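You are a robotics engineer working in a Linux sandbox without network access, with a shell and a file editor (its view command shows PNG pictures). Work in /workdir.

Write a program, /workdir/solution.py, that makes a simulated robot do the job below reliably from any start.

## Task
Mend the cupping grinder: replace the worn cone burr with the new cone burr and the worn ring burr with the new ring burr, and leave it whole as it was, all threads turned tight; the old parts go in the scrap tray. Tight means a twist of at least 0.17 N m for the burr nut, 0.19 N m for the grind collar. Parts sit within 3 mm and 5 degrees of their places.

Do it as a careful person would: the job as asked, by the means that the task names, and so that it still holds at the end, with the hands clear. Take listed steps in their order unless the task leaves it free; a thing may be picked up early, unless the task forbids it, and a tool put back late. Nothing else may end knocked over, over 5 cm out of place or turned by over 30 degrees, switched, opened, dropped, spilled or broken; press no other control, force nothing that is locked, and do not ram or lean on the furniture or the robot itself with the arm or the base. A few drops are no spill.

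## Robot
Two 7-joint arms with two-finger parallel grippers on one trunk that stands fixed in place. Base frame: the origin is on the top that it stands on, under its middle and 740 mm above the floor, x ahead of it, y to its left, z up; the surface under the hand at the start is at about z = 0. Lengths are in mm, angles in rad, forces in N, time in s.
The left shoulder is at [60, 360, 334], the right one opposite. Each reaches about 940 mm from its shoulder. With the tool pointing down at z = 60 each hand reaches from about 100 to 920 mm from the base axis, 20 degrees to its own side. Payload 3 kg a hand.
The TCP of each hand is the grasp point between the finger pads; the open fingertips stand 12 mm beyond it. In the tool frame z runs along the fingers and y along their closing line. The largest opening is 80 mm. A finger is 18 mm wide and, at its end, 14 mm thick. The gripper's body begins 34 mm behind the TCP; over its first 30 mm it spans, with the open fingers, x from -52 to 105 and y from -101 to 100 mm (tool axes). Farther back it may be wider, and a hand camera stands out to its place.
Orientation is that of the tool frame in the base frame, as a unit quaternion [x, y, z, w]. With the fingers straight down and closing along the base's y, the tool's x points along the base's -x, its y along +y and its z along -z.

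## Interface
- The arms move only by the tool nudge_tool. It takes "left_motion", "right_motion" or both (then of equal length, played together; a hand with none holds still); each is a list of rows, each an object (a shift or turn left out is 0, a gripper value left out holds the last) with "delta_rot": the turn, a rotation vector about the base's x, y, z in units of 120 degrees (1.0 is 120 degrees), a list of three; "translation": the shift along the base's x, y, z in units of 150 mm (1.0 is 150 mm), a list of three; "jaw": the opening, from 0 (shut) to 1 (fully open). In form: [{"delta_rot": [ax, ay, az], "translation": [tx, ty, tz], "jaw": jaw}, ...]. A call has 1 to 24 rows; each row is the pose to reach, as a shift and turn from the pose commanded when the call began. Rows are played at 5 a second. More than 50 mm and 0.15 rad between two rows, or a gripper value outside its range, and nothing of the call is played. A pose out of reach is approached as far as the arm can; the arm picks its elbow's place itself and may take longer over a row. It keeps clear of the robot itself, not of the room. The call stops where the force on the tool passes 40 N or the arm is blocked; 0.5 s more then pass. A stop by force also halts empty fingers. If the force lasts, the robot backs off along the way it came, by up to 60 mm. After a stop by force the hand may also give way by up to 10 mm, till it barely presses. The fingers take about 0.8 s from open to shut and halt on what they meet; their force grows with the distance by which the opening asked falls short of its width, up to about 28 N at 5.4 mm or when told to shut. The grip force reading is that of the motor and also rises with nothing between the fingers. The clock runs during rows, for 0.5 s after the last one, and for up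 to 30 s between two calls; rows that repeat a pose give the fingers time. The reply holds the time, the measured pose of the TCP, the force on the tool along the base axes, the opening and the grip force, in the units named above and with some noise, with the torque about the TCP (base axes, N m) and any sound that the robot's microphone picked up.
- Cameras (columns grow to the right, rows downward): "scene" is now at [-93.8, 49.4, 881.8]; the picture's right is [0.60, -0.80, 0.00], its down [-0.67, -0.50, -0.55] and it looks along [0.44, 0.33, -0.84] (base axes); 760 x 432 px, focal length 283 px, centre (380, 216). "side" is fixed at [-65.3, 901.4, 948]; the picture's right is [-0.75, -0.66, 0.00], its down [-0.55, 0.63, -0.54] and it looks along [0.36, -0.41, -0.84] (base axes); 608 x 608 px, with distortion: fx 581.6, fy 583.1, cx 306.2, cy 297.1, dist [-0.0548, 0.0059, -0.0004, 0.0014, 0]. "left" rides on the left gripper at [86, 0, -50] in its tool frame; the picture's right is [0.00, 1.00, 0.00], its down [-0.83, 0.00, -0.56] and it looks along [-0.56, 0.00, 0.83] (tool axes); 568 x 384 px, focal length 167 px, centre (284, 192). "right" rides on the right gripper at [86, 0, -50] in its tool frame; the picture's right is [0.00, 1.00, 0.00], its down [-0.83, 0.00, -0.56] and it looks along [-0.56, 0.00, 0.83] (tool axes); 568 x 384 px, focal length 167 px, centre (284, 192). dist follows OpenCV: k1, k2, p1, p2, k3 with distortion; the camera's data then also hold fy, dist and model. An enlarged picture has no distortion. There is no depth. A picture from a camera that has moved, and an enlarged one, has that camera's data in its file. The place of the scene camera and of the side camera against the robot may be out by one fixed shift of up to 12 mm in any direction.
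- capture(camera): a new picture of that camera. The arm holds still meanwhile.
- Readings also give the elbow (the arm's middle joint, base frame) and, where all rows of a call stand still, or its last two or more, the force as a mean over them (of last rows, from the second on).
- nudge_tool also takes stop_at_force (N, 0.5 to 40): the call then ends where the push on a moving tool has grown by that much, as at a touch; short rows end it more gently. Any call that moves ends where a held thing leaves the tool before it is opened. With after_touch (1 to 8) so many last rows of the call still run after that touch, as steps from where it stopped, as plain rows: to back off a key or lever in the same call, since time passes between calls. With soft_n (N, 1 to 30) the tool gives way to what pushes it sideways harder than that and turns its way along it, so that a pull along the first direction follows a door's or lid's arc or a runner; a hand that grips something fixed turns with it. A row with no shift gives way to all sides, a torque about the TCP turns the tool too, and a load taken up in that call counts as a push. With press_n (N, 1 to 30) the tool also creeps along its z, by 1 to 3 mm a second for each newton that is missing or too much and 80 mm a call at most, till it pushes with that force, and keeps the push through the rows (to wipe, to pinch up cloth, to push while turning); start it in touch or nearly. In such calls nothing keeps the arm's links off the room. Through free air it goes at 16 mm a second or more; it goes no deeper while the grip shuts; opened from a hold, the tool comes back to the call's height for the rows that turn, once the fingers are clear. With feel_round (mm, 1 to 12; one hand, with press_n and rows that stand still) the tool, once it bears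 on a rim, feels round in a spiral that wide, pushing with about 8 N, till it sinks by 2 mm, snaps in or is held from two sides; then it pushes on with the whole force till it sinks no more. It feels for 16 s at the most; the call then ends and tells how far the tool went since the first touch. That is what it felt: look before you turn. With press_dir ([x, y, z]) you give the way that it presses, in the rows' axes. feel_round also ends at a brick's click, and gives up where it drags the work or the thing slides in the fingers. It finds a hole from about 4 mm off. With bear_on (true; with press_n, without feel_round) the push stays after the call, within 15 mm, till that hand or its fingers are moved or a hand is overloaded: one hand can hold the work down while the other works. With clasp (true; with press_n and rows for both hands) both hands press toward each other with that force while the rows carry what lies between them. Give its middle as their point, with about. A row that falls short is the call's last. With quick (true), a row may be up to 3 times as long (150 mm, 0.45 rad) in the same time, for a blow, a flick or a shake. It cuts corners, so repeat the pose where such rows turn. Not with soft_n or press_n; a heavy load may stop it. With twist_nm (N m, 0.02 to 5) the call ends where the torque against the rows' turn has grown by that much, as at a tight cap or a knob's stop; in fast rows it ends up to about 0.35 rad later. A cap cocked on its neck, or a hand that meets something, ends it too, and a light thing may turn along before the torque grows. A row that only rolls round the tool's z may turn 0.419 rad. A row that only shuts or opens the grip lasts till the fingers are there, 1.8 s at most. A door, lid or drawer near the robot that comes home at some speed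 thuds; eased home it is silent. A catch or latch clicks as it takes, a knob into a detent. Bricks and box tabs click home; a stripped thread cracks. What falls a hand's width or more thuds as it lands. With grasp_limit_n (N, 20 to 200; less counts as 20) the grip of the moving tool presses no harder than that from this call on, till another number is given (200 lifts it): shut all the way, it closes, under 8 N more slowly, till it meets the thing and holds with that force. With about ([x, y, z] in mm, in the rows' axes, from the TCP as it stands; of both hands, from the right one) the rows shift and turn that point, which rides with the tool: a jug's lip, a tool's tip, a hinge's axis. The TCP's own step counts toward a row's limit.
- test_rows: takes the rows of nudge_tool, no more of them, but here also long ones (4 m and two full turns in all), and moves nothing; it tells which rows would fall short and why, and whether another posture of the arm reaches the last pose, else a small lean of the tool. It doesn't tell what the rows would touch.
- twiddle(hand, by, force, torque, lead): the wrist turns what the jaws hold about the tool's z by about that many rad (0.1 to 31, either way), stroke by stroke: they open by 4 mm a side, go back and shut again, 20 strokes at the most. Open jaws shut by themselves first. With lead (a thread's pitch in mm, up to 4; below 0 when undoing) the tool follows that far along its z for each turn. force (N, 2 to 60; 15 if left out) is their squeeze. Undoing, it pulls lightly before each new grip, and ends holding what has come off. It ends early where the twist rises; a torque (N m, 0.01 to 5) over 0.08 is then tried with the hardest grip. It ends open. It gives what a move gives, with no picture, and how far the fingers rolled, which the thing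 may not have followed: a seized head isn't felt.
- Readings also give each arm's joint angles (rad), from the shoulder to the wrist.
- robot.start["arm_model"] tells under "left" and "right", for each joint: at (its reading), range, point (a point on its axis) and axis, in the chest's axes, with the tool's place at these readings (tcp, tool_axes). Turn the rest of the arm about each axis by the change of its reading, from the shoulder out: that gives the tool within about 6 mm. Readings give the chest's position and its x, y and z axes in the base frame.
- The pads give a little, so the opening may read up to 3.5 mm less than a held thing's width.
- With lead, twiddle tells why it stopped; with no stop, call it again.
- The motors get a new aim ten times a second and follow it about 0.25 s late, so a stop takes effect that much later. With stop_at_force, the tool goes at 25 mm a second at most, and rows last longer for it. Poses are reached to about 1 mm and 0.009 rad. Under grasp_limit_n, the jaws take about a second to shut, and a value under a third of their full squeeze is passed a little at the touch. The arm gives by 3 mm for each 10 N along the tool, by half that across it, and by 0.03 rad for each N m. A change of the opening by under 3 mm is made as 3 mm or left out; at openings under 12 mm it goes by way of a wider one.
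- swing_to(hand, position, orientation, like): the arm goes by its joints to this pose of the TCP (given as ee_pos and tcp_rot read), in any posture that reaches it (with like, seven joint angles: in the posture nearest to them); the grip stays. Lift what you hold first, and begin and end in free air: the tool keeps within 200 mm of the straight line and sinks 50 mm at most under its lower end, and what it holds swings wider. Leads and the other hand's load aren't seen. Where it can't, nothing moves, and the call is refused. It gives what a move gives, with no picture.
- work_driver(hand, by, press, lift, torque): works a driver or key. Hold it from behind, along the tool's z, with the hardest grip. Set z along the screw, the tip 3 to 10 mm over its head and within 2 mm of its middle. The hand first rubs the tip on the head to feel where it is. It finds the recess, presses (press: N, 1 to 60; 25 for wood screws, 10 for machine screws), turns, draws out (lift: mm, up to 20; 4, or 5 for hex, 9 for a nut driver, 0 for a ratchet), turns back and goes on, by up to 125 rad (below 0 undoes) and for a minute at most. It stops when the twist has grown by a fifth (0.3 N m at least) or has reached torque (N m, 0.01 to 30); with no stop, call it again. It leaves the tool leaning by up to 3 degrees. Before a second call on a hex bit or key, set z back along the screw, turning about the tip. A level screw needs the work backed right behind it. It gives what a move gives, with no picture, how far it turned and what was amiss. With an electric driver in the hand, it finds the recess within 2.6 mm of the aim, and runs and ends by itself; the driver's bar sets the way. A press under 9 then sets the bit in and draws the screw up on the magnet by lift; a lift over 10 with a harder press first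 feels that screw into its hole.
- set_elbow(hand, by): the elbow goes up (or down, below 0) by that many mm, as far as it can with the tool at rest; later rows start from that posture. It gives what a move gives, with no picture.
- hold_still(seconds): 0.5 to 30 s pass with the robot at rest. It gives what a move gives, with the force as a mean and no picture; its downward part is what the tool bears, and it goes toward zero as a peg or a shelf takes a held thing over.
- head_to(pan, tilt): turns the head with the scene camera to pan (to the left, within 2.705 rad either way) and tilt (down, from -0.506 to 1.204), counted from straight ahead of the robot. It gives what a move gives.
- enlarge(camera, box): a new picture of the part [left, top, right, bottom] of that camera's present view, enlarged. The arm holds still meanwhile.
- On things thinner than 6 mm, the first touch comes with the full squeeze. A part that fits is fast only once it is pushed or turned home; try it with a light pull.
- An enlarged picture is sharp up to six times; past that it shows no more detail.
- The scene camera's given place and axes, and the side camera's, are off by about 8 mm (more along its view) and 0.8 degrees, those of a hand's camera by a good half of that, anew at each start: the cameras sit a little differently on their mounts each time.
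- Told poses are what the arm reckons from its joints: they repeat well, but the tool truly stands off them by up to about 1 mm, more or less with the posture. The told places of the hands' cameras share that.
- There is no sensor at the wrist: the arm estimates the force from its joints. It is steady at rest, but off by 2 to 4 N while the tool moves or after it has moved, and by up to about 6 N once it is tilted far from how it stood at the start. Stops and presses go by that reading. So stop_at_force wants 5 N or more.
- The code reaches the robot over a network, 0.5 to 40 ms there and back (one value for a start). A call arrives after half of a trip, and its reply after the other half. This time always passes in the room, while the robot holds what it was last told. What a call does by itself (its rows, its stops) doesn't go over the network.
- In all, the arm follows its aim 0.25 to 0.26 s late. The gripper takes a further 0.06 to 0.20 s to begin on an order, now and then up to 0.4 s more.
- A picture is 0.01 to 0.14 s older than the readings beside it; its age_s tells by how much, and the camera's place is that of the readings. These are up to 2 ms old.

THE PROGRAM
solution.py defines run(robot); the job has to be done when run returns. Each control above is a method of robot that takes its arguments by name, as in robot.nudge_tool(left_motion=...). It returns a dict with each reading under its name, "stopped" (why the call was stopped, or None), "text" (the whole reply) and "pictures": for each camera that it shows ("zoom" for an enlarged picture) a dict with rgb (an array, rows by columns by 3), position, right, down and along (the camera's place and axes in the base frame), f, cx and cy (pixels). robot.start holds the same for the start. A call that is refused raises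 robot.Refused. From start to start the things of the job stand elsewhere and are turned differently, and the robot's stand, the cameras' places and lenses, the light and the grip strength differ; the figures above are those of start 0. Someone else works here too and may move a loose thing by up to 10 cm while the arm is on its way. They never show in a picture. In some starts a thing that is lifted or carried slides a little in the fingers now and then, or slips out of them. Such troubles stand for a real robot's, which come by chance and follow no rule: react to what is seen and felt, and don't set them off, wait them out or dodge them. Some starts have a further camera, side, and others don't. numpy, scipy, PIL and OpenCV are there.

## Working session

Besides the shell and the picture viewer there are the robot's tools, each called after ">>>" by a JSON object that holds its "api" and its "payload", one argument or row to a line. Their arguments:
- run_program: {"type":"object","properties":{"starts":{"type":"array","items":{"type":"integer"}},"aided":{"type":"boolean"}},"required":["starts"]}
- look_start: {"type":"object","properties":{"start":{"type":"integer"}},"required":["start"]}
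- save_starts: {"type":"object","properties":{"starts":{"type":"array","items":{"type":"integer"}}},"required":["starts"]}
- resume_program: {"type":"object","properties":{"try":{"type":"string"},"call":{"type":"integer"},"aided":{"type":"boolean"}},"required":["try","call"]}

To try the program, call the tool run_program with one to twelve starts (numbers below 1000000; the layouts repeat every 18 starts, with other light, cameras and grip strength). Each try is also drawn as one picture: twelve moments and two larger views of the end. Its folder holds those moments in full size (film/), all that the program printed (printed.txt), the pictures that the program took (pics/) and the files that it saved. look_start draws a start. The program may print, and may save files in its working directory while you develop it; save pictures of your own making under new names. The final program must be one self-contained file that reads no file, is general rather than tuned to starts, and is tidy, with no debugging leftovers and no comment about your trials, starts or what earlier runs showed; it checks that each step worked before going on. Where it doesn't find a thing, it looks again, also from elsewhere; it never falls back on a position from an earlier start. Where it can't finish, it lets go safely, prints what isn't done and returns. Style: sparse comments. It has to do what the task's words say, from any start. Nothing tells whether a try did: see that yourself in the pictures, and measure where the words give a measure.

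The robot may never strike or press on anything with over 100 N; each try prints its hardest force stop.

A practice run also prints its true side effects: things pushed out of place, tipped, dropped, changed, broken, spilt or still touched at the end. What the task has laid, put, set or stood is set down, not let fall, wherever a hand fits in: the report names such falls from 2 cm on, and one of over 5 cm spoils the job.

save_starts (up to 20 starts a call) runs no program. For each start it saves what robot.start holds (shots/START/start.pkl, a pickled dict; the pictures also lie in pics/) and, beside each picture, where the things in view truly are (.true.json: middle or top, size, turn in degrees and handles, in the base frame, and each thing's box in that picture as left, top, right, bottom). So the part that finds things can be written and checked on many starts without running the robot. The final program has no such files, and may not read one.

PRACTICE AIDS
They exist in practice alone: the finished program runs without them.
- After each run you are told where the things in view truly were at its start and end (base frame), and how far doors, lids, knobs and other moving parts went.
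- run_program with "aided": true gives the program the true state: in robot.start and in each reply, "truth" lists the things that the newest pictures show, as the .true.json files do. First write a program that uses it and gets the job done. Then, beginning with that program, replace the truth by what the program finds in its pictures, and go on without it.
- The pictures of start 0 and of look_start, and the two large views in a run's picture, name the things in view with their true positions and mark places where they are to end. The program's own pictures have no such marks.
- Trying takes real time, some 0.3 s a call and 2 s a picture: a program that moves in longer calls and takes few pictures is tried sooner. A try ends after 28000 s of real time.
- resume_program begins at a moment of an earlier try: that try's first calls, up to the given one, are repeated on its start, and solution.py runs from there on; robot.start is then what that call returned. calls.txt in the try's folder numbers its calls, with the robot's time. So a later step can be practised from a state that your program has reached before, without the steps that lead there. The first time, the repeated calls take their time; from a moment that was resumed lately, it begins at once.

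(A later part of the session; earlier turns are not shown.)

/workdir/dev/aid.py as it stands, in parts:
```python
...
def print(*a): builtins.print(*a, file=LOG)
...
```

```bash
cd /workdir; cat runs/020_start36/printed.txt | head -30; grep -n "^screw_on\|^insert\|^install\|STOP" runs/020_start36/log.txt | cut -c1-250; awk '/^install .*grind collar/{f=1} f' runs/020_start36/log.txt | cut -c1-170 | head -90
```

```text
FAILED 619 Trouble('the left hand met something')
52:  #45 t=52 l n4 d=[-0.0 -0.0 -7.8] rz=0.00 stop_at_force=6 p=[496.8 79.9 25.3] yaw=-0.78 tilt=0.004 F=[1.1 1.2 2.5] Tz=0.04 o=21.1 m=0.74 STOP stopped in row 4 (left hand): the force on the tool changed by as much as was asked; the c 
97:  #85 t=114 r n4 d=[-0.0 -0.0 -7.6] rz=0.00 stop_at_force=6 p=[247.1 30.5 77.5] yaw=0.78 tilt=0.004 F=[1.2 -1.2 0.9] Tz=0.10 o=3.5 m=0.43 STOP stopped in row 4 (right hand): the force on the tool changed by as much as was asked; the  
149:  #133 t=189 l n5 d=[-0.0 -0.0 -8.2] rz=0.00 stop_at_force=6 p=[356.5 41.2 33.1] yaw=0.52 tilt=0.006 F=[2.1 -0.1 -0.2] Tz=0.04 o=58.8 m=0.46 STOP stopped in row 4 (left hand): the force on the tool changed by as much as was asked; the c 
176:  #156 t=218 l n4 d=[-0.0 -0.0 -7.7] rz=0.00 stop_at_force=6 p=[306.5 226.1 28.3] yaw=-2.09 tilt=0.002 F=[0.4 2.2 2.5] Tz=0.08 o=43.5 m=0.34 STOP stopped in row 4 (left hand): the force on the tool changed by as much as was asked; the c 
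253:  #228 t=334 l n4 d=[-0.0 -0.0 -6.9] rz=0.00 stop_at_force=6 p=[436.1 261.8 13.7] yaw=0.00 tilt=0.010 F=[0.6 0.3 -0.7] Tz=-0.01 o=22.4 m=0.39 STOP stopped in row 4 (left hand): the force on the tool changed by as much as was asked; the c 
275:  #247 t=358 l n5 d=[-0.0 -0.0 -8.3] rz=0.00 stop_at_force=6 p=[328.5 178.3 28.4] yaw=1.83 tilt=0.004 F=[0.6 0.4 2.2] Tz=-0.01 o=16.9 m=0.29 STOP stopped in row 5 (left hand): the force on the tool changed by as much as was asked; the c 
279:install ['new cone burr'] #250 real=465 cpu=17
295:insert ['left'] #264 real=482 cpu=19
305:  #273 t=392 l n21 d=[-0.0 -0.0 -40.9] rz=0.00 stop_at_force=6 p=[356.8 401.5 153.8] yaw=1.05 tilt=0.004 F=[1.4 -0.3 0.4] Tz=-0.07 o=17.4 m=0.02 STOP stopped in row 21 (left hand): the force on the tool changed by as much as was asked; the  
309:install ['burr nut'] #276 real=503 cpu=19
324:insert ['left'] #289 real=519 cpu=20
333:  #298 t=419 l n10 d=[-0.0 -0.0 -19.5] rz=0.00 stop_at_force=6 p=[356.8 401.3 174.0] yaw=2.22 tilt=0.006 F=[1.3 2.8 0.2] Tz=0.10 o=22.5 m=0.05 STOP stopped in row 6 (left hand): the force on the tool changed by as much as was asked; the c 
334:screw_on ['left'] #298 real=534 cpu=20
395:  #359 t=524 l n12 d=[0.0 0.0 -0.9] rz=-4.60 p=[356.2 400.8 164.0] yaw=1.43 tilt=0.000 F=[0.2 1.7 1.7] Tz=-0.10 o=22.1 m=0.02 STOP stopped in row 3 (left hand): the force on the tool passed its limit at 40 N (the readings 
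432:install ['new ring burr'] #395 real=726 cpu=21
450:insert ['left'] #409 real=747 cpu=23
458:  #417 t=593 l n22 d=[-0.0 -0.0 -43.7] rz=0.00 stop_at_force=6 p=[356.4 400.9 153.8] yaw=-1.37 tilt=0.006 F=[0.8 1.6 1.3] Tz=-0.05 o=43.7 m=0.03 STOP stopped in row 22 (left hand): the force on the tool changed by as much as was asked; the  
462:install ['grind collar'] #420 real=769 cpu=23
472:insert ['left'] #428 real=783 cpu=24
480:  #436 t=618 l n24 d=[-0.0 -0.0 -50.5] rz=0.00 stop_at_force=6 p=[356.8 400.4 168.7] yaw=1.54 tilt=0.004 F=[2.1 -0.3 -0.5] Tz=0.07 o=58.0 m=0.01 STOP stopped in row 18 (left hand): the force on the tool changed by as much as was asked; the  
484:  #440 t=625 l n24 d=[-0.0 -0.0 -50.1] rz=0.00 stop_at_force=6 p=[356.1 399.8 162.0] yaw=1.54 tilt=0.004 F=[-3.4 0.6 4.9] Tz=-0.01 o=57.8 m=0.01 STOP stopped in row 21 (left hand): the force on the tool changed by as much as was asked; the  
485:screw_on ['left'] #440 real=817 cpu=25
513:  #468 t=689 l n20 d=[0.0 0.0 -0.4] rz=-1.20 twist_nm=0.45 p=[356.0 400.7 156.1] yaw=1.73 tilt=0.006 F=[3.5 -1.6 -2.1] Tz=-0.28 o=58.8 m=0.08 STOP stopped in row 8 (left hand): the torque grew by the amount asked; the commanded pose is n 
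517:  #472 t=692 l n20 d=[0.0 0.0 -0.4] rz=-1.20 twist_nm=0.45 p=[356.1 400.8 156.1] yaw=1.67 tilt=0.003 F=[2.6 1.5 0.0] Tz=-0.31 o=58.7 m=0.08 STOP stopped in row 3 (left hand): the torque grew by the amount asked; the commanded pose is n 
521:  #476 t=696 l n20 d=[0.0 0.0 -0.4] rz=-1.20 twist_nm=0.45 p=[355.9 400.9 155.8] yaw=1.62 tilt=0.004 F=[2.0 1.6 -0.1] Tz=-0.25 o=58.4 m=0.08 STOP stopped in row 3 (left hand): the torque grew by the amount asked; the commanded pose is n 
525:  #480 t=700 l n20 d=[0.0 0.0 -0.4] rz=-1.20 twist_nm=0.45 p=[356.0 401.1 155.8] yaw=1.50 tilt=0.003 F=[1.5 0.9 -0.2] Tz=-0.21 o=57.8 m=0.07 STOP stopped in row 3 (left hand): the torque grew by the amount asked; the commanded pose is n 
529:  #484 t=704 l n20 d=[0.0 0.0 -0.4] rz=-1.20 twist_nm=0.45 p=[356.0 400.9 155.8] yaw=1.50 tilt=0.003 F=[2.3 -1.4 -1.0] Tz=-0.06 o=58.0 m=0.07 STOP stopped in row 2 (left hand): the torque grew by the amount asked; the commanded pose is n 
533:  #488 t=707 l n20 d=[0.0 0.0 -0.4] rz=-1.20 twist_nm=0.45 p=[356.0 401.0 155.8] yaw=1.50 tilt=0.003 F=[1.2 0.6 -0.9] Tz=-0.22 o=58.0 m=0.07 STOP stopped in row 2 (left hand): the torque grew by the amount asked; the commanded pose is n 
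537:  #492 t=710 l n20 d=[0.0 0.0 -0.4] rz=-1.20 twist_nm=0.45 p=[356.3 401.4 156.0] yaw=1.49 tilt=0.006 F=[1.4 2.9 -0.8] Tz=-0.09 o=58.0 m=0.07 STOP stopped in row 2 (left hand): the torque grew by the amount asked; the commanded pose is n 
541:  #496 t=714 l n20 d=[0.0 0.0 -0.4] rz=-1.20 twist_nm=0.45 p=[356.2 402.0 155.9] yaw=1.50 tilt=0.006 F=[1.3 2.7 -0.7] Tz=-0.10 o=58.0 m=0.07 STOP stopped in row 2 (left hand): the torque grew by the amount asked; the commanded pose is n 
545:  #500 t=718 l n20 d=[0.0 0.0 -0.4] rz=-1.20 twist_nm=0.45 p=[356.2 401.8 156.0] yaw=1.49 tilt=0.007 F=[2.0 4.2 -0.7] Tz=-0.07 o=58.0 m=0.07 STOP stopped in row 2 (left hand): the torque grew by the amount asked; the commanded pose is n 
549:  #504 t=722 l n20 d=[0.0 0.0 -0.4] rz=-1.20 twist_nm=0.45 p=[356.2 401.3 156.1] yaw=1.47 tilt=0.007 F=[3.4 3.6 -1.5] Tz=-0.15 o=58.2 m=0.07 STOP stopped in row 2 (left hand): the torque grew by the amount asked; the commanded pose is n 
553:  #508 t=726 l n20 d=[0.0 0.0 -0.4] rz=-1.20 twist_nm=0.45 p=[356.2 401.5 156.2] yaw=1.45 tilt=0.007 F=[2.4 1.7 -0.7] Tz=-0.21 o=58.4 m=0.07 STOP stopped in row 2 (left hand): the torque grew by the amount asked; the commanded pose is n 
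557:  #512 t=729 l n20 d=[0.0 0.0 -0.4] rz=-1.20 twist_nm=0.45 p=[356.2 401.5 156.2] yaw=1.44 tilt=0.008 F=[1.3 0.4 -2.4] Tz=-0.25 o=58.7 m=0.07 STOP stopped in row 2 (left hand): the torque grew by the amount asked; the commanded pose is n 
561:  #516 t=732 l n20 d=[0.0 0.0 -0.4] rz=-1.20 twist_nm=0.45 p=[356.5 401.8 156.2] yaw=1.39 tilt=0.009 F=[1.5 1.6 -2.4] Tz=-0.21 o=58.7 m=0.06 STOP stopped in row 3 (left hand): the torque grew by the amount asked; the commanded pose is n 
565:  #520 t=736 l n20 d=[0.0 0.0 -0.4] rz=-1.20 twist_nm=0.45 p=[356.6 402.1 156.2] yaw=1.36 tilt=0.010 F=[2.0 2.4 -2.8] Tz=-0.24 o=58.8 m=0.06 STOP stopped in row 2 (left hand): the torque grew by the amount asked; the commanded pose is n 
569:  #524 t=740 l n20 d=[0.0 0.0 -0.4] rz=-1.20 twist_nm=0.45 p=[356.6 402.2 156.3] yaw=1.33 tilt=0.010 F=[1.8 3.2 -2.3] Tz=-0.21 o=58.8 m=0.06 STOP stopped in row 3 (left hand): the torque grew by the amount asked; the commanded pose is n 
573:  #528 t=743 l n20 d=[0.0 0.0 -0.4] rz=-1.20 twist_nm=0.45 p=[356.8 402.6 156.3] yaw=1.29 tilt=0.010 F=[2.3 2.9 -1.2] Tz=-0.28 o=58.7 m=0.06 STOP stopped in row 3 (left hand): the torque grew by the amount asked; the commanded pose is n 
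577:  #532 t=746 l n20 d=[0.0 0.0 -0.4] rz=-1.20 twist_nm=0.45 p=[356.9 402.3 156.3] yaw=1.21 tilt=0.010 F=[3.8 -0.3 -1.4] Tz=-0.41 o=58.4 m=0.06 STOP stopped in row 3 (left hand): the torque grew by the amount asked; the commanded pose is n 
581:  #536 t=750 l n20 d=[0.0 0.0 -0.4] rz=-1.20 twist_nm=0.45 p=[357.5 403.6 156.3] yaw=1.13 tilt=0.010 F=[4.6 1.2 -0.5] Tz=-0.20 o=57.8 m=0.06 STOP stopped in row 3 (left hand): the torque grew by the amount asked; the commanded pose is n 
585:  #540 t=754 l n20 d=[0.0 0.0 -0.4] rz=-1.20 twist_nm=0.45 p=[358.2 404.1 156.4] yaw=1.11 tilt=0.013 F=[3.5 3.2 -2.1] Tz=-0.07 o=58.0 m=0.06 STOP stopped in row 3 (left hand): the torque grew by the amount asked; the commanded pose is n 
589:  #544 t=758 l n20 d=[0.0 0.0 -0.4] rz=-1.20 twist_nm=0.45 p=[358.3 404.1 156.4] yaw=1.08 tilt=0.013 F=[3.7 2.0 -1.6] Tz=-0.08 o=58.0 m=0.06 STOP stopped in row 2 (left hand): the torque grew by the amount asked; the commanded pose is n 
593:  #548 t=762 l n20 d=[0.0 0.0 -0.4] rz=-1.20 twist_nm=0.45 p=[358.5 404.5 156.4] yaw=1.07 tilt=0.013 F=[4.3 2.1 -0.8] Tz=-0.19 o=58.1 m=0.06 STOP stopped in row 2 (left hand): the torque grew by the amount asked; the commanded pose is n 
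597:  #552 t=766 l n20 d=[0.0 0.0 -0.4] rz=-1.20 twist_nm=0.45 p=[358.7 404.8 156.2] yaw=1.07 tilt=0.013 F=[3.9 1.6 0.9] Tz=-0.12 o=58.2 m=0.06 STOP stopped in row 2 (left hand): the torque grew by the amount asked; the commanded pose is n 
601:  #556 t=770 l n20 d=[0.0 0.0 -0.4] rz=-1.20 twist_nm=0.45 p=[359.3 405.8 156.2] yaw=1.05 tilt=0.018 F=[3.2 4.4 0.8] Tz=-0.19 o=58.5 m=0.06 STOP stopped in row 2 (left hand): the torque grew by the amount asked; the commanded pose is n 
605:  #560 t=774 l n20 d=[0.0 0.0 -0.4] rz=-1.20 twist_nm=0.45 p=[358.8 404.2 156.2] yaw=0.99 tilt=0.018 F=[-0.2 0.6 1.1] Tz=-0.21 o=58.8 m=0.05 STOP stopped in row 3 (left hand): the torque grew by the amount asked; the commanded pose is n 
609:  #564 t=778 l n20 d=[0.0 0.0 -0.4] rz=-1.20 twist_nm=0.45 p=[359.1 404.2 156.1] yaw=0.94 tilt=0.016 F=[0.7 1.9 1.0] Tz=-0.26 o=58.8 m=0.05 STOP stopped in row 3 (left hand): the torque grew by the amount asked; the commanded pose is n 
613:  #568 t=783 l n20 d=[0.0 0.0 -0.4] rz=-1.20 twist_nm=0.45 p=[360.4 403.6 156.5] yaw=0.68 tilt=0.023 F=[0.8 1.9 0.1] Tz=-0.03 o=58.1 m=0.05 STOP stopped in row 6 (left hand): the torque grew by the amount asked; the commanded pose is n 
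617:  #572 t=787 l n20 d=[0.0 0.0 -0.4] rz=-1.20 twist_nm=0.45 p=[361.2 404.0 156.6] yaw=0.67 tilt=0.025 F=[3.2 2.6 -0.5] Tz=-0.07 o=58.1 m=0.05 STOP stopped in row 2 (left hand): the torque grew by the amount asked; the commanded pose is n 
621:  #576 t=791 l n20 d=[0.0 0.0 -0.4] rz=-1.20 twist_nm=0.45 p=[360.6 403.7 156.4] yaw=0.66 tilt=0.025 F=[0.1 -0.6 -0.2] Tz=-0.20 o=58.5 m=0.04 STOP stopped in row 2 (left hand): the torque grew by the amount asked; the commanded pose is n 
625:  #580 t=795 l n20 d=[0.0 0.0 -0.4] rz=-1.20 twist_nm=0.45 p=[362.8 404.8 156.8] yaw=0.61 tilt=0.032 F=[6.3 4.0 -0.5] Tz=-0.18 o=58.5 m=0.04 STOP stopped in row 3 (left hand): the torque grew by the amount asked; the commanded pose is n 
629:  #584 t=800 l n20 d=[0.0 0.0 -0.4] rz=-1.20 twist_nm=0.45 p=[362.1 403.9 156.9] yaw=0.57 tilt=0.027 F=[-2.9 -2.7 1.0] Tz=-0.31 o=58.8 m=0.04 STOP stopped in row 3 (left hand): the torque grew by the amount asked; the commanded pose is n 
633:  #588 t=804 l n20 d=[0.0 0.0 -0.4] rz=-1.20 twist_nm=0.45 p=[366.4 404.4 156.9] yaw=0.44 tilt=0.040 F=[0.9 0.2 0.6] Tz=-0.24 o=57.8 m=0.04 STOP stopped in row 4 (left hand): the torque grew by the amount asked; the commanded pose is n 
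637:  #592 t=808 l n20 d=[0.0 0.0 -0.4] rz=-1.20 twist_nm=0.45 p=[369.0 404.9 156.9] yaw=0.37 tilt=0.049 F=[4.2 0.4 1.1] Tz=-0.24 o=57.7 m=0.04 STOP stopped in row 3 (left hand): the torque grew by the amount asked; the commanded pose is n 
641:  #596 t=812 l n20 d=[0.0 0.0 -0.4] rz=-1.20 twist_nm=0.45 p=[368.4 404.3 157.4] yaw=0.32 tilt=0.049 F=[4.7 0.4 0.1] Tz=-0.27 o=57.7 m=0.04 STOP stopped in row 3 (left hand): the torque grew by the amount asked; the commanded pose is n 
645:  #600 t=816 l n20 d=[0.0 0.0 -0.4] rz=-1.20 twist_nm=0.45 p=[372.1 402.0 157.5] yaw=0.11 tilt=0.056 F=[4.8 2.3 0.7] Tz=-0.08 o=55.7 m=0.04 STOP stopped in row 5 (left hand): the torque grew by the amount asked; the commanded pose is n 
649:  #604 t=821 l n20 d=[0.0 0.0 -0.4] rz=-1.20 twist_nm=0.45 p=[378.7 397.8 157.8] yaw=-0.10 tilt=0.056 F=[7.5 3.0 -0.9] Tz=-0.01 o=50.7 m=0.06 STOP stopped in row 6 (left hand): the torque grew by the amount asked; the commanded pose is n 
653:  #608 t=826 l n20 d=[0.0 0.0 -0.4] rz=-1.20 twist_nm=0.45 p=[391.6 392.9 160.9] yaw=-0.20 tilt=0.070 F=[18.0 -7.9 -1.2] Tz=0.30 o=21.8 m=0.08 STOP stopped in row 3 (left hand): the torque grew by the amount asked; the commanded pose is n 
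657:  #612 t=835 l n20 d=[0.0 0.0 -0.4] rz=-1.20 twist_nm=0.45 p=[396.9 387.4 162.7] yaw=-0.88 tilt=0.087 F=[6.1 1.3 1.1] Tz=0.12 o=0.0 m=0.09 STOP stopped in row 13 (left hand): the force on the tool passed its limit at 44 N (the reading 
662:  #617 t=845 l n2 d=[0.0 0.0 0.0] rz=0.00 jaw=72 p=[407.0 380.8 162.5] yaw=-2.07 tilt=0.089 F=[-0.4 2.0 0.1] Tz=-0.23 o=20.9 m=0.15 STOP stopped in row 1 (left hand): the force on the tool passed its limit at 44 N (the readings 
664:  #619 t=849 l n2 d=[-49.0 19.0 -6.5] rz=0.00 p=[398.2 380.8 162.9] yaw=2.07 tilt=0.038 F=[2.9 -3.9 0.2] Tz=0.10 o=14.6 m=0.19 STOP stopped in row 2 (left hand): the force on the tool passed its limit at 43 N (the readings 
install ['grind collar'] #420 real=769 cpu=23
take ['grind collar', ''] #420 real=769 cpu=23
  #421 t=599 l swing e=[-0.5 -0.8 0.1] dq=0.01 p=[356.5 40.2 83.1] yaw=-2.36 tilt=0.003 F=[1.2 2.3 -0.1] Tz=-0.04 o=50.7 m=0.43  
  V422 grind collar half=20 got=[356.7 41.2 0.0] truth=[357.0, 41.0, 21.0] yaw=179.0 tilt=0 err=[-0.3 0.2 -0.5]
  #423 t=600 l n2 d=[0.0 0.0 0.0] rz=0.00 jaw=72 p=[357.0 41.1 82.9] yaw=-2.36 tilt=0.003 F=[1.3 1.6 0.1] Tz=-0.07 o=71.7 m=0.43  
  #424 t=601 l n1 d=[-0.3 0.1 -27.9] rz=-0.00 p=[356.6 40.5 55.6] yaw=-2.36 tilt=0.003 F=[1.3 1.4 0.8] Tz=-0.12 o=71.7 m=0.45  
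  #425 t=603 l n6 d=[-0.0 -0.0 -22.6] rz=0.00 stop_at_force=6 p=[356.8 41.2 32.7] yaw=-2.36 tilt=0.003 F=[1.8 -0.7 1.6] Tz=0.08 o=71.7 m=0.47  
  #426 t=604 l n2 d=[0.0 0.0 0.0] rz=0.00 jaw=0 p=[356.7 41.2 32.6] yaw=-2.36 tilt=0.004 F=[1.8 0.9 1.9] Tz=-0.10 o=58.0 m=0.46  
  #427 t=606 l n5 d=[0.0 0.0 50.0] rz=0.00 p=[356.9 41.2 83.0] yaw=-2.36 tilt=0.004 F=[0.2 1.4 0.4] Tz=-0.15 o=58.0 m=0.43  
  V428 held grind collar moved=[0.9 -0.4 -0.5] tilt=0.1 (was 0.0) s=0.69 truth moved=[-0.8 -0.5 -0.1] [356.0, 41.0, 71.0] yaw=179.0 tilt=0 lug=0
insert ['left'] #428 real=783 cpu=24
  #429 t=608 l swing e=[-0.6 0.6 -0.4] dq=0.01 p=[355.8 401.3 222.2] yaw=-2.09 tilt=0.010 F=[1.2 1.3 1.1] Tz=0.02 o=58.0 m=0.08  
  V430 held grind collar moved=[0.5 -0.3 -0.4] tilt=0.2 (was 0.3) s=0.72 truth moved=[-1.5 -0.1 0.1] [355.0, 400.0, 210.0] yaw=-166.0 tilt=0 lug=15
  #431 t=611 l n9 d=[0.0 0.0 0.0] rz=3.64 p=[356.4 400.1 222.4] yaw=1.54 tilt=0.007 F=[2.0 2.3 -1.4] Tz=0.10 o=58.0 m=0.06  
  #432 t=612 l n1 d=[0.0 0.6 -19.8] rz=-0.00 p=[356.1 401.3 202.7] yaw=1.55 tilt=0.008 F=[1.0 1.7 -1.0] Tz=0.02 o=58.0 m=0.04  
  #433 t=612 l n1 d=[0.3 -0.6 -0.1] rz=-0.01 p=[357.2 400.9 202.6] yaw=1.54 tilt=0.004 F=[0.6 1.9 -1.0] Tz=0.01 o=58.0 m=0.04  
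  #434 t=613 l n1 d=[-0.8 -0.2 0.0] rz=-0.00 p=[355.6 400.4 202.4] yaw=1.53 tilt=0.006 F=[1.5 2.3 -0.9] Tz=0.06 o=58.0 m=0.03  
  #435 t=614 l n1 d=[0.8 0.3 0.2] rz=0.01 p=[356.8 401.1 203.1] yaw=1.54 tilt=0.007 F=[1.8 1.9 -1.0] Tz=-0.01 o=58.0 m=0.04  
  #436 t=618 l n24 d=[-0.0 -0.0 -50.5] rz=0.00 stop_at_force=6 p=[356.8 400.4 168.7] yaw=1.54 tilt=0.004 F=[2.1 -0.3 -0.5] Tz=0.07 o=58.0 m=0.01 STOP stopped in row 18 (l
  #437 t=619 l n2 d=[0.0 0.0 43.9] rz=0.00 p=[356.7 401.1 213.0] yaw=1.54 tilt=0.004 F=[1.8 -1.1 -0.4] Tz=-0.14 o=58.0 m=0.05  
  V438 held grind collar moved=[0.1 -0.4 -0.7] tilt=1.0 (was 0.1) s=0.71 truth moved=[-0.9 0.7 -0.1] [356.0, 402.0, 201.0] yaw=42.0 tilt=1 lug=-137
  #439 t=620 l n1 d=[-0.3 -0.4 -10.4] rz=-0.00 p=[356.3 400.6 202.7] yaw=1.54 tilt=0.003 F=[1.4 0.3 0.5] Tz=0.06 o=58.0 m=0.04  
  #440 t=625 l n24 d=[-0.0 -0.0 -50.1] rz=0.00 stop_at_force=6 p=[356.1 399.8 162.0] yaw=1.54 tilt=0.004 F=[-3.4 0.6 4.9] Tz=-0.01 o=57.8 m=0.01 STOP stopped in row 21 (l
screw_on ['left'] #440 real=817 cpu=25
  #441 t=628 l n12 d=[0.0 0.0 -1.5] rz=-4.65 p=[356.6 400.1 160.4] yaw=-3.10 tilt=0.004 F=[0.0 1.5 0.6] Tz=0.00 o=57.8 m=0.02  
  #442 t=629 l n2 d=[0.0 0.0 0.0] rz=0.00 jaw=72 p=[356.6 400.0 160.4] yaw=-3.11 tilt=0.004 F=[0.5 2.0 0.9] Tz=0.03 o=71.8 m=0.02  
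  #443 t=632 l n12 d=[0.0 0.0 0.0] rz=4.79 p=[356.3 400.4 160.8] yaw=1.68 tilt=0.007 F=[1.2 -1.0 -0.3] Tz=0.03 o=71.8 m=0.02  
  #444 t=633 l n2 d=[0.0 0.0 0.0] rz=0.00 jaw=0 p=[356.2 400.5 160.6] yaw=1.68 tilt=0.007 F=[1.3 -0.6 -0.2] Tz=-0.01 o=58.4 m=0.02  
  #445 t=636 l n12 d=[0.0 0.0 -1.4] rz=-4.55 p=[355.5 399.7 159.3] yaw=-2.88 tilt=0.006 F=[-0.4 -1.9 1.5] Tz=-0.04 o=58.4 m=0.01  
  #446 t=638 l n2 d=[0.0 0.0 0.0] rz=0.00 jaw=72 p=[355.5 399.7 159.2] yaw=-2.89 tilt=0.004 F=[1.6 2.1 0.7] Tz=-0.01 o=72.4 m=0.01  
  #447 t=641 l n12 d=[0.0 0.0 0.0] rz=4.63 p=[356.1 400.8 158.5] yaw=1.76 tilt=0.006 F=[2.0 1.0 1.5] Tz=0.06 o=72.4 m=0.03  
  #448 t=641 l n1 d=[0.3 -0.1 0.6] rz=-0.00 p=[356.9 400.0 159.9] yaw=1.75 tilt=0.006 F=[1.4 0.4 1.1] Tz=0.09 o=72.4 m=0.03  
  #449 t=642 l n1 d=[-0.5 0.7 -0.8] rz=0.01 p=[356.2 401.4 158.9] yaw=1.76 tilt=0.004 F=[1.5 1.1 0.8] Tz=0.10 o=72.4 m=0.03  
  #450 t=643 l n1 d=[0.2 -0.7 0.2] rz=-0.00 p=[356.7 399.7 159.0] yaw=1.76 tilt=0.004 F=[0.8 0.4 0.4] Tz=0.09 o=72.4 m=0.03  
  #451 t=644 l n1 d=[-0.3 1.0 0.1] rz=-0.00 p=[356.1 401.4 158.7] yaw=1.75 tilt=0.006 F=[1.3 0.1 0.8] Tz=0.05 o=72.4 m=0.03  
  #452 t=646 l n2 d=[0.0 0.0 0.0] rz=0.00 jaw=0 p=[355.8 401.3 158.6] yaw=1.75 tilt=0.006 F=[2.0 0.5 0.9] Tz=0.04 o=57.8 m=0.03  
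  #453 t=649 l n12 d=[0.0 0.0 -1.5] rz=-4.58 p=[354.8 399.7 157.3] yaw=-2.84 tilt=0.004 F=[-0.3 -7.3 0.9] Tz=-0.09 o=57.8 m=-0.00  
  #454 t=651 l n2 d=[0.0 0.0 0.0] rz=0.00 jaw=72 p=[354.8 399.7 157.3] yaw=-2.84 tilt=0.004 F=[2.3 0.0 0.9] Tz=-0.13 o=71.8 m=-0.00  
  #455 t=654 l n12 d=[0.0 0.0 0.0] rz=4.88 p=[355.7 401.6 158.6] yaw=2.06 tilt=0.008 F=[1.7 0.9 1.0] Tz=0.01 o=71.8 m=0.09  
  #456 t=656 l n1 d=[0.7 -0.9 -1.0] rz=-0.00 p=[356.4 400.5 157.1] yaw=2.05 tilt=0.004 F=[2.2 0.1 0.9] Tz=0.02 o=71.8 m=0.09  
  #457 t=657 l n2 d=[0.0 0.0 0.0] rz=0.00 jaw=0 p=[355.9 400.2 156.9] yaw=2.05 tilt=0.004 F=[-2.0 0.6 1.7] Tz=-0.01 o=58.8 m=0.09  
  #458 t=662 l n20 d=[0.0 0.0 -0.4] rz=-1.20 twist_nm=0.45 p=[356.3 400.2 156.6] yaw=0.85 tilt=0.004 F=[0.0 0.5 2.0] Tz=-0.05 o=58.8 m=0.06  
  #459 t=667 l n20 d=[0.0 0.0 -0.4] rz=-1.20 twist_nm=0.45 p=[356.5 399.7 156.2] yaw=-0.35 tilt=0.006 F=[-0.9 -3.2 3.1] Tz=-0.14 o=58.8 m=0.04  
  #460 t=673 l n20 d=[0.0 0.0 -0.4] rz=-1.20 twist_nm=0.45 p=[356.1 399.5 155.8] yaw=-1.55 tilt=0.006 F=[-1.7 -4.5 2.8] Tz=0.04 o=58.8 m=0.02  
  #461 t=678 l n20 d=[0.0 0.0 -0.4] rz=-1.20 twist_nm=0.45 p=[355.7 400.0 155.4] yaw=-2.74 tilt=0.008 F=[-3.7 -1.4 3.0] Tz=0.23 o=58.8 m=0.01  
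  #462 t=679 l n2 d=[0.0 0.0 0.0] rz=0.00 jaw=72 p=[355.7 400.0 155.4] yaw=-2.74 tilt=0.008 F=[2.3 0.4 0.8] Tz=0.06 o=71.8 m=0.01  
  #463 t=682 l n12 d=[0.0 0.0 0.0] rz=4.84 p=[356.8 400.2 154.6] yaw=2.10 tilt=0.006 F=[2.4 2.1 0.5] Tz=0.06 o=71.8 m=0.09  
  #464 t=683 l n1 d=[-0.4 0.5 1.5] rz=0.00 p=[355.9 400.5 156.6] yaw=2.09 tilt=0.002 F=[2.8 1.1 0.8] Tz=0.06 o=71.8 m=0.09  
  #465 t=684 l n1 d=[0.5 0.2 -0.5] rz=0.01 p=[357.0 401.0 156.5] yaw=2.09 tilt=0.002 F=[2.8 1.1 1.0] Tz=0.07 o=71.8 m=0.09  
  #466 t=684 l n1 d=[-0.6 -0.3 -0.4] rz=0.01 p=[356.2 400.7 156.1] yaw=2.10 tilt=0.006 F=[2.6 0.9 0.5] Tz=0.00 o=71.8 m=0.09  
  #467 t=687 l n2 d=[0.0 0.0 0.0] rz=0.00 jaw=0 p=[355.9 400.3 156.0] yaw=2.10 tilt=0.004 F=[-0.2 -3.2 1.1] Tz=-0.01 o=58.5 m=0.09  
  #468 t=689 l n20 d=[0.0 0.0 -0.4] rz=-1.20 twist_nm=0.45 p=[356.0 400.7 156.1] yaw=1.73 tilt=0.006 F=[3.5 -1.6 -2.1] Tz=-0.28 o=58.8 m=0.08 STOP stopped in row 8 (left 
  #469 t=690 l n2 d=[0.0 0.0 0.0] rz=0.00 jaw=72 p=[356.0 400.7 156.1] yaw=1.74 tilt=0.006 F=[3.6 0.2 -2.4] Tz=-0.07 o=71.8 m=0.08  
  #470 t=691 l n2 d=[0.0 0.0 0.0] rz=0.00 jaw=0 p=[356.0 400.7 156.1] yaw=1.74 tilt=0.006 F=[3.7 0.2 -2.4] Tz=-0.08 o=58.8 m=0.08  
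   resists False [356.0, 400.0, 144.0] yaw=43.0 tilt=0
  #472 t=692 l n20 d=[0.0 0.0 -0.4] rz=-1.20 twist_nm=0.45 p=[356.1 400.8 156.1] yaw=1.67 tilt=0.003 F=[2.6 1.5 0.0] Tz=-0.31 o=58.7 m=0.08 STOP stopped in row 3 (left ha
  #473 t=693 l n2 d=[0.0 0.0 0.0] rz=0.00 jaw=72 p=[356.1 400.7 156.0] yaw=1.68 tilt=0.003 F=[2.4 0.9 -0.9] Tz=-0.05 o=71.7 m=0.08  
  #474 t=695 l n2 d=[0.0 0.0 0.0] rz=0.00 jaw=0 p=[356.0 400.8 156.0] yaw=1.68 tilt=0.003 F=[2.3 0.9 -0.8] Tz=-0.05 o=58.7 m=0.08  
   resists False [356.0, 400.0, 144.0] yaw=43.0 tilt=0
  #476 t=696 l n20 d=[0.0 0.0 -0.4] rz=-1.20 twist_nm=0.45 p=[355.9 400.9 155.8] yaw=1.62 tilt=0.004 F=[2.0 1.6 -0.1] Tz=-0.25 o=58.4 m=0.08 STOP stopped in row 3 (left h
  #477 t=697 l n2 d=[0.0 0.0 0.0] rz=0.00 jaw=72 p=[355.9 400.9 155.8] yaw=1.63 tilt=0.004 F=[1.6 0.6 -0.3] Tz=-0.03 o=72.4 m=0.08  
  #478 t=698 l n2 d=[0.0 0.0 0.0] rz=0.00 jaw=0 p=[355.9 400.9 155.8] yaw=1.63 tilt=0.004 F=[1.3 0.7 -0.1] Tz=-0.02 o=58.4 m=0.08  
   resists False [356.0, 400.0, 144.0] yaw=44.0 tilt=0
  #480 t=700 l n20 d=[0.0 0.0 -0.4] rz=-1.20 twist_nm=0.45 p=[356.0 401.1 155.8] yaw=1.50 tilt=0.003 F=[1.5 0.9 -0.2] Tz=-0.21 o=57.8 m=0.07 STOP stopped in row 3 (left h
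  #481 t=701 l n2 d=[0.0 0.0 0.0] rz=0.00 jaw=72 p=[356.0 401.1 155.8] yaw=1.51 tilt=0.003 F=[1.6 -0.4 0.3] Tz=-0.05 o=71.8 m=0.07  
  #482 t=703 l n2 d=[0.0 0.0 0.0] rz=0.00 jaw=0 p=[356.0 401.1 155.8] yaw=1.51 tilt=0.003 F=[1.5 -0.4 0.1] Tz=-0.05 o=57.8 m=0.07  
   resists False [356.0, 400.0, 144.0] yaw=42.0 tilt=0
  #484 t=704 l n20 d=[0.0 0.0 -0.4] rz=-1.20 twist_nm=0.45 p=[356.0 400.9 155.8] yaw=1.50 tilt=0.003 F=[2.3 -1.4 -1.0] Tz=-0.06 o=58.0 m=0.07 STOP stopped in row 2 (left 
  #485 t=705 l n2 d=[0.0 0.0 0.0] rz=0.00 jaw=72 p=[356.0 400.9 155.8] yaw=1.51 tilt=0.003 F=[2.6 -0.3 -1.0] Tz=-0.01 o=71.8 m=0.07  
  #486 t=706 l n2 d=[0.0 0.0 0.0] rz=0.00 jaw=0 p=[356.0 400.9 155.8] yaw=1.51 tilt=0.003 F=[2.5 -0.4 -0.8] Tz=0.01 o=57.8 m=0.07  
   resists False [356.0, 400.0, 144.0] yaw=42.0 tilt=0
  #488 t=707 l n20 d=[0.0 0.0 -0.4] rz=-1.20 twist_nm=0.45 p=[356.0 401.0 155.8] yaw=1.50 tilt=0.003 F=[1.2 0.6 -0.9] Tz=-0.22 o=58.0 m=0.07 STOP stopped in row 2 (left h
  #489 t=708 l n2 d=[0.0 0.0 0.0] rz=0.00 jaw=72 p=[356.0 401.0 155.8] yaw=1.51 tilt=0.006 F=[1.4 0.2 -0.9] Tz=-0.03 o=71.8 m=0.07  
  #490 t=710 l n2 d=[0.0 0.0 0.0] rz=0.00 jaw=0 p=[356.0 401.0 155.8] yaw=1.51 tilt=0.006 F=[1.3 0.2 -0.7] Tz=-0.03 o=57.8 m=0.07  
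   resists False [356.0, 400.0, 144.0] yaw=42.0 tilt=0
  #492 t=710 l n20 d=[0.0 0.0 -0.4] rz=-1.20 twist_nm=0.45 p=[356.3 401.4 156.0] yaw=1.49 tilt=0.006 F=[1.4 2.9 -0.8] Tz=-0.09 o=58.0 m=0.07 STOP stopped in row 2 (left h
  #493 t=712 l n2 d=[0.0 0.0 0.0] rz=0.00 jaw=72 p=[356.4 401.4 155.9] yaw=1.50 tilt=0.004 F=[1.1 0.8 -1.1] Tz=0.05 o=72.0 m=0.07  
  #494 t=713 l n2 d=[0.0 0.0 0.0] rz=0.00 jaw=0 p=[356.3 401.5 156.0] yaw=1.50 tilt=0.004 F=[0.9 1.0 -1.0] Tz=0.06 o=57.8 m=0.07  
   resists False [356.0, 400.0, 144.0] yaw=42.0 tilt=0
  #496 t=714 l n20 d=[0.0 0.0 -0.4] rz=-1.20 twist_nm=0.45 p=[356.2 402.0 155.9] yaw=1.50 tilt=0.006 F=[1.3 2.7 -0.7] Tz=-0.10 o=58.0 m=0.07 STOP stopped in row 2 (left h
  #497 t=715 l n2 d=[0.0 0.0 0.0] rz=0.00 jaw=72 p=[355.7 401.3 155.8] yaw=1.50 tilt=0.006 F=[2.1 0.8 -0.9] Tz=0.01 o=72.0 m=0.07  
  #498 t=717 l n2 d=[0.0 0.0 0.0] rz=0.00 jaw=0 p=[356.1 401.2 155.9] yaw=1.50 tilt=0.007 F=[2.1 0.5 -0.5] Tz=0.04 o=58.0 m=0.07  
   resists False [356.0, 400.0, 144.0] yaw=42.0 tilt=0
  #500 t=718 l n20 d=[0.0 0.0 -0.4] rz=-1.20 twist_nm=0.45 p=[356.2 401.8 156.0] yaw=1.49 tilt=0.007 F=[2.0 4.2 -0.7] Tz=-0.07 o=58.0 m=0.07 STOP stopped in row 2 (left h
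  #501 t=719 l n2 d=[0.0 0.0 0.0] rz=0.00 jaw=72 p=[355.6 401.0 155.9] yaw=1.49 tilt=0.007 F=[2.0 1.7 -1.2] Tz=0.09 o=72.0 m=0.07  
  #502 t=721 l n2 d=[0.0 0.0 0.0] rz=0.00 jaw=0 p=[356.1 400.9 156.0] yaw=1.49 tilt=0.007 F=[1.7 1.3 -1.3] Tz=0.07 o=58.0 m=0.07  
   resists False [356.0, 400.0, 144.0] yaw=42.0 tilt=0
  #504 t=722 l n20 d=[0.0 0.0 -0.4] rz=-1.20 twist_nm=0.45 p=[356.2 401.3 156.1] yaw=1.47 tilt=0.007 F=[3.4 3.6 -1.5] Tz=-0.15 o=58.2 m=0.07 STOP stopped in row 2 (left h
  #505 t=723 l n2 d=[0.0 0.0 0.0] rz=0.00 jaw=72 p=[356.2 401.3 156.1] yaw=1.48 tilt=0.007 F=[2.7 1.0 -1.6] Tz=0.02 o=72.2 m=0.07  
  #506 t=725 l n2 d=[0.0 0.0 0.0] rz=0.00 jaw=0 p=[356.1 401.3 156.1] yaw=1.48 tilt=0.007 F=[2.5 1.0 -1.6] Tz=0.03 o=58.1 m=0.07  
```

```bash
cd /workdir; cat dev/xlib.py; grep -il "crack" runs/020*/log.txt; grep -h "^  #" runs/020*/log.txt | sed 's/.* m=[-0-9.]* *//' | sed 's/[0-9]\+/N/g' | sort | uniq -c | sort -rn | head -20
```

```text
import numpy as np, pickle
from scipy.spatial.transform import Rotation as Rot
np.set_printoptions(precision=2, suppress=True, linewidth=160)
DOWN=np.diag([-1.,1,-1])
def down(yaw): return Rot.from_euler('z',yaw).as_matrix()@DOWN
def proj(p,X):
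    d=np.array(X,float)-p['position']
    z=d@p['along']
    return p['cx']+p['f']*(d@p['right'])/z, p['cy']+p['f']*(d@p['down'])/z
class X:
    def __init__(s,robot,h='left'):
        s.robot=robot; s.h=h; s.r=robot.hold_still(seconds=0.5); s.log=[]
    def pos(s): return np.array(s.r[s.h+'_ee_pos'],float)
    def rot(s): return Rot.from_quat(s.r[s.h+'_tcp_rot']).as_matrix()
    def show(s,tag=''):
        r=s.r;h=s.h
        extra=[l for l in r['text'].split('\n') if not l.startswith(('left_','right_','chest','head pan','time','left joints','right joints','stopped in','stops so far'))]
        print(f"{tag} t={r['time']} p={r[h+'_ee_pos']} rv={np.degrees(Rot.from_matrix(s.rot()@DOWN.T).as_rotvec())} F={r[h+'_contact_force']} T={r[h+'_torque']} o={r[h+'_opening']} g={r[h+'_grip_force']} q7={r[h+'_joint angles'][6]} stop={(r['stopped'] or '')[:70]} {extra}")
    def go(s,p=None,R=None,jaw=None,step=45,hold=0,tag=None,**kw):
        p0,R0=s.pos(),s.rot()
        d=np.zeros(3) if p is None else np.array(p,float)-p0
        rv=np.zeros(3) if R is None else Rot.from_matrix(R@R0.T).as_rotvec()
        n=max(1,int(np.ceil(max(np.linalg.norm(d)/step,np.linalg.norm(rv)/0.14))))
        k=int(np.ceil(n/(24-hold))); m=int(np.ceil(n/k))
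        for j in range(k):
            rows=[dict(translation=list(d/k*min(i+1,m)/m/150),delta_rot=list(rv/k*min(i+1,m)/m/np.radians(120))) for i in range(m+hold)]
            if jaw is not None:
                for x in rows: x['jaw']=jaw/80
            s.r=s.robot.nudge_tool(**{s.h+'_motion':rows},**kw)
            if s.r['stopped']: break
        if tag: s.show(tag)
        return s.r
    def to(s,p,R,tag=None,**kw):
        s.go(p,R,**kw); s.go(p,R,tag=tag,hold=1)
    def jaw(s,w,tag=None,**kw):
        s.r=s.robot.nudge_tool(**{s.h+'_motion':[dict(jaw=w/80)]*2},**kw)
        if tag: s.show(tag)
    def zoom(s,P,rad,cam=None,full=False):
        cam=cam or s.h
        c=s.robot.capture(camera=cam); p=c['pictures'][cam]
        u,v=proj(p,P); z=(np.array(P)-p['position'])@p['along']; a=max(rad*p['f']/z,p['rgb'].shape[0]/12); b=a*p['rgb'].shape[1]/p['rgb'].shape[0]
        H,W=p['rgb'].shape[:2]; a=min(a,H/2); b=min(b,W/2); u=np.clip(u,b,W-b); v=np.clip(v,a,H-a)
        r=s.robot.enlarge(camera=cam,box=[max(0,u-b),max(0,v-a),min(W,u+b),min(H,v+a)])
        s.truth=r.get('truth') or c.get('truth')
        return r['pictures']['zoom']
    def tr(s,*names):
        for t in s.truth or []:
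            if any(n in t['name'] for n in names): print('   ',t['name'],t['centre'],t['size'],t['yaw'],t['tilt'],t['foot_top_z'])
    def roll(s,ang,dz=0.,jaw=None,step=0.41,hold=0,tag=None,fix=None,**kw):
        n=int(np.ceil(abs(ang)/step)); a=-s.rot()[:,2]
        d=np.array([0,0,dz]); e=np.zeros(3)
        if fix is not None: e[:2]=(np.array(fix)-s.pos())[:2]
        rows=[dict(translation=list((e+d*min(i+1,n)/n)/150),delta_rot=[0,0,ang*min(i+1,n)/n/np.radians(120)]) for i in range(n+hold)]
        s.r=s.robot.nudge_tool(**{s.h+'_motion':rows},**kw)
        if tag: s.show(tag)
    def q7(s): return s.r[s.h+'_joint angles'][6]
    def rel(s,d,n=1,hold=0,tag=None,**kw):
        rows=[dict(translation=list(np.array(d)*min(i+1,n)/n/150)) for i in range(n+hold)]
        s.r=s.robot.nudge_tool(**{s.h+'_motion':rows},**kw)
        if tag: s.show(tag)
    def true(s,*names):
        s.truth=s.robot.capture(camera=s.h).get('truth'); s.tr(*names)
    def unscrew(s,G,z,pitch,w,name):
        for k in range(8):
            s.roll(-3.3-s.q7()); s.go([G[0],G[1],z]); s.go([G[0],G[1],z],tag='ready')
            s.jaw(0,tag='grip')
            a=1.75-s.q7(); s.roll(a,dz=pitch*a/6.283,tag='turned'); z+=pitch*a/6.283
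            z0=s.pos()[2]; s.rel([0,0,4],n=2,hold=2,tag='pull'); s.true(name)
            if s.pos()[2]-z0>2.8: return
            s.rel([0,0,-4]); s.jaw(w+10)
    def get(s,name):
        s.truth=s.robot.capture(camera=s.h).get('truth')
        return [t for t in s.truth if t['name']==name][0]
    def yaw(s): return Rot.from_matrix(s.rot()@DOWN.T).as_rotvec()[2]
    def screw(s,G,z,pitch,w,name,n,tw=0.3):
        for k in range(n):
            if k:
                s.jaw(w+10); s.roll(1.9-s.q7(),fix=G); s.go([G[0],G[1],z]); s.jaw(0)
            a=-3.4-s.q7(); s.roll(a,dz=pitch*a/6.283-(1.2 if k else 0),twist_nm=tw,tag='turned'); z+=pitch*a/6.283
            s.true(name)
            if s.r['stopped']: return

    def seat(s,G,name,zseat,pitch,w):
        z=s.pos()[2]; first=True
        for k in range(9):
            if not first or s.q7()<0:
                s.jaw(w+10); s.roll(1.9-s.q7(),fix=G); s.go([G[0],G[1],z]); s.jaw(0)
            first=False
            while s.q7()>-2.8:
                t=s.get(name); left=t['centre'][2]-zseat
                a=max(-3.3-s.q7(),-(left-0.5)/pitch*6.283) if left>0.6 else -0.4
                y0=t['yaw']; 
                if left>0.6: s.roll(a,dz=pitch*a/6.283-0.3)
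                else: s.roll(a,step=0.1,dz=pitch*a/6.283,twist_nm=0.5)
                t=s.get(name); r=s.r
                turned=(t['yaw']-y0-np.degrees(a)+180)%360-180
                print(f"a={a:.2f} lag={turned:.0f} yaw={t['yaw']} z={t['centre'][2]} tcp={s.pos()[2]} F={r['left_contact_force']} T={r['left_torque']} {(r['stopped'] or '')[:60]}",[l for l in r['text'].split('\n') if 'heard' in l])
                z=s.pos()[2]
                if left<0.6 and (r['stopped'] or turned>15): break
            else: continue
            break
        for i in range(5):
            s.roll(-0.06,hold=1); t=s.get(name); print('step',round(np.degrees(s.yaw()),1),t['yaw'],s.r['left_torque'],s.r['left_opening'],[l for l in s.r['text'].split('\n') if 'heard' in l])
   4111 
    344 STOP stopped in row N (right hand): the torque grew by the amount asked; the commanded pose is  
     56 STOP stopped in row N (right hand): the force on the tool changed by as much as was asked; the  
     36 STOP stopped in row N (left hand): the torque grew by the amount asked; the commanded pose is n 
     14   #N REFUSED r [N.N N.N N.N]->[N.N N.N N.N] q=[N.N N.N N.N N.N N.N N.N -N.N]->[N.N N.N N.N N.N -N.N N.N -N.N] gap=[N, N, N, N, N, N, N, N, N, N, N] ball=[N, N, N, N, N, N, N, N, N, N, N] None
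     13 STOP stopped in row N (left hand): the force on the tool changed by as much as was asked; the c 
     10 right hand out of reach, approached as far as the arm can: row N (row N: the arm would meet the robot's body; short by N.N mm and N.N rad)
      9 STOP stopped in row N (left hand): the force on the tool changed by as much as was asked; the  
      8 STOP stopped in row N (right hand): the force on the tool changed by as much as was asked; the 
      8 STOP stopped in row N (left hand): the force on the tool passed its limit at N N (the readings 
      7 STOP stopped in row N (right hand): the force on the tool passed its limit at N N (the reading 
      3 STOP stopped in row N (left hand): the held thing left the tool; the commanded pose is now the  
      3 STOP stopped in row N (left hand): the force on the tool passed its limit at N N (the reading 
      3   #N REFUSED r [N.N N.N N.N]->[N.N N.N N.N] q=[N.N N.N N.N N.N -N.N N.N -N.N]->[N.N N.N N.N N.N -N.N N.N -N.N] gap=[N, N, N, N, N, N, N, N, N, N, N] ball=[N, N, N, N, N, N, N, N, N, N, N] None
      2 STOP stopped in row N (right hand): the torque grew by the amount asked; the commanded pose is 
      2   #N REFUSED r [N.N N.N N.N]->[N.N N.N N.N] q=[N.N N.N N.N N.N -N.N N.N -N.N]->[N.N N.N N.N N.N N.N N.N -N.N] gap=[N, N, N, N, N, N, N, N, N, N, N] ball=[N, N, N, N, N, N, N, N, N, N, N] None
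      2   #N REFUSED r [N.N N.N N.N]->[N.N -N.N N.N] q=[N.N N.N N.N N.N N.N N.N -N.N]->[N.N N.N N.N N.N N.N -N.N -N.N] gap=[N, N, N, N, N, N, N, N, N, N, N] ball=[N, N, N, N, N, N, N, N, N, N, N] worn cone burr
      2   #N REFUSED r [N.N N.N N.N]->[N.N -N.N N.N] q=[N.N N.N N.N N.N -N.N N.N -N.N]->[N.N N.N -N.N N.N -N.N -N.N -N.N] gap=[N, N, N, N, N, N, N, N, N, N, N] ball=[N, N, N, N, N, N, N, N, N, N, N] worn ring burr
      2   #N REFUSED r [N.N -N.N N.N]->[N.N -N.N N.N] q=[N.N -N.N -N.N N.N N.N N.N N.N]->[N.N N.N -N.N N.N N.N N.N N.N] gap=[N, N, N, N, N, N, N, N, N, N, N] ball=[N, N, N, N, N, N, N, N, N, N, N] hopper lid
      2   #N REFUSED l [N.N N.N N.N]->[N.N N.N N.N] q=[N.N N.N -N.N N.N -N.N -N.N N.N]->[N.N -N.N -N.N N.N -N.N N.N N.N] gap=[N, N, N, N, N, N, N, N, N, N, N] ball=[N, N, N, N, N, N, N, N, N, N, N] new cone burr
```

```bash
cd /workdir; cat > dev/t_noise.py <<'E'
import re,glob,numpy as np
np.set_printoptions(precision=2,suppress=True)
for f in sorted(glob.glob('runs/020*/log.txt')):
    rows=[]
    for l in open(f):
        m=re.match(r'\s+#(\d+) t=\d+ (\w) (swing e=\[(.*?)\]|n(\d+) d=\[(.*?)\] rz=(\S+)).*?p=\[(.*?)\].*? o=(\S+)',l)
        if not m: continue
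        v=lambda s:np.array(s.split(),float)
        rows.append(dict(n=int(m[1]),h=m[2],e=v(m[4]) if m[4] else None,d=v(m[6]) if m[6] else None,rz=float(m[7]) if m[7] else 0,p=v(m[8]),stop='STOP' in l,o=float(m[9])))
    E=[];cmd=None;prev=None
    for r in rows:
        if r['e'] is not None: cmd=r['p']-r['e']; prev=r['e']; h=r['h']; continue
        if cmd is None or r['stop'] or r['h']!=h: cmd=None; continue
        cmd=cmd+r['d']; e=r['p']-cmd
        if abs(r['d']).max()>0 and abs(e).max()<3: E.append((*prev,*e,*r['d']))
        prev=e
    E=np.array(E); small=abs(E[:,6:]).max(1)<2
    sw=np.array([r['e'] for r in rows if r['e'] is not None])
    c=lambda a,b:np.corrcoef(a,b)[0,1]
    print(f[5:16],len(E),'swing',sw.mean(0),sw.std(0),'nudge',E[:,3:6].mean(0),E[:,3:6].std(0),'auto',np.array([c(E[:,i],E[:,3+i]) for i in range(3)]),'dir',np.array([c(np.sign(E[small,6+i]),E[small,3+i]) for i in range(3)]),small.sum())
E
python3 dev/t_noise.py
```

```text
020_start36 111 swing [-0.05 -0.03  0.02] [0.31 0.32 0.26] nudge [-0.05  0.03 -0.05] [0.25 0.36 0.32] auto [0.03 0.27 0.13] dir [ 0.25 -0.15 -0.15] 52
020_start38 94 swing [-0.04 -0.07 -0.03] [0.32 0.32 0.33] nudge [-0.07 -0.13 -0.05] [0.34 0.3  0.32] auto [ 0.35  0.19 -0.16] dir [-0.36 -0.34  0.18] 31
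020_start40 113 swing [-0.09  0.06 -0.04] [0.45 0.35 0.31] nudge [-0.06  0.06  0.05] [0.37 0.33 0.33] auto [-0.02  0.4  -0.01] dir [-0.14 -0.25  0.06] 55
020_start41 31 swing [-0.07 -1.07 -0.  ] [0.47 9.79 0.64] nudge [ 0.    0.08 -0.09] [0.33 0.4  0.23] auto [0.39 0.45 0.1 ] dir [-0.31 -0.16 -0.33] 13
020_start42 36 swing [-0.02  0.02  0.03] [0.5  0.46 0.31] nudge [0.07 0.23 0.05] [0.43 0.37 0.33] auto [0.53 0.48 0.11] dir [-0.32 -0.16 -0.1 ] 14
020_start44 39 swing [-0.07  0.1  -0.03] [0.39 0.39 0.26] nudge [ 0.05  0.11 -0.02] [0.34 0.29 0.31] auto [ 0.1  -0.01  0.02] dir [0.3  0.3  0.15] 18
020_start47 86 swing [-0.17 -0.06 -0.12] [0.35 0.34 0.32] nudge [-0.24 -0.06 -0.09] [0.46 0.32 0.34] auto [ 0.33  0.45 -0.09] dir [ 0.18 -0.16  0.06] 36
020_start49 36 swing [-0.11  0.07  0.03] [0.35 0.29 0.28] nudge [-0.49 -0.14 -0.06] [0.78 0.3  0.57] auto [0.7  0.19 0.02] dir [-0.35  0.23 -0.31] 13
020_start50 94 swing [-0.13 -0.02  0.02] [0.32 0.33 0.31] nudge [-0.01  0.06  0.03] [0.44 0.32 0.33] auto [0.31 0.38 0.14] dir [-0.07 -0.04 -0.51] 44
020_start51 90 swing [-0.04  0.02 -0.07] [0.44 0.35 0.34] nudge [0.08 0.07 0.01] [0.35 0.31 0.33] auto [0.35 0.26 0.13] dir [-0.21 -0.28 -0.16] 40
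020_start52 102 swing [0.13 0.04 0.  ] [0.46 0.4  0.3 ] nudge [0.04 0.15 0.18] [0.42 0.38 0.43] auto [0.43 0.54 0.05] dir [-0.27 -0.07 -0.06] 45
020_start53 97 swing [-0.01 -0.11 -0.16] [0.39 0.36 0.28] nudge [ 0.1  -0.23 -0.31] [0.32 0.36 0.35] auto [0.04 0.47 0.33] dir [-0.12 -0.27 -0.21] 47
```

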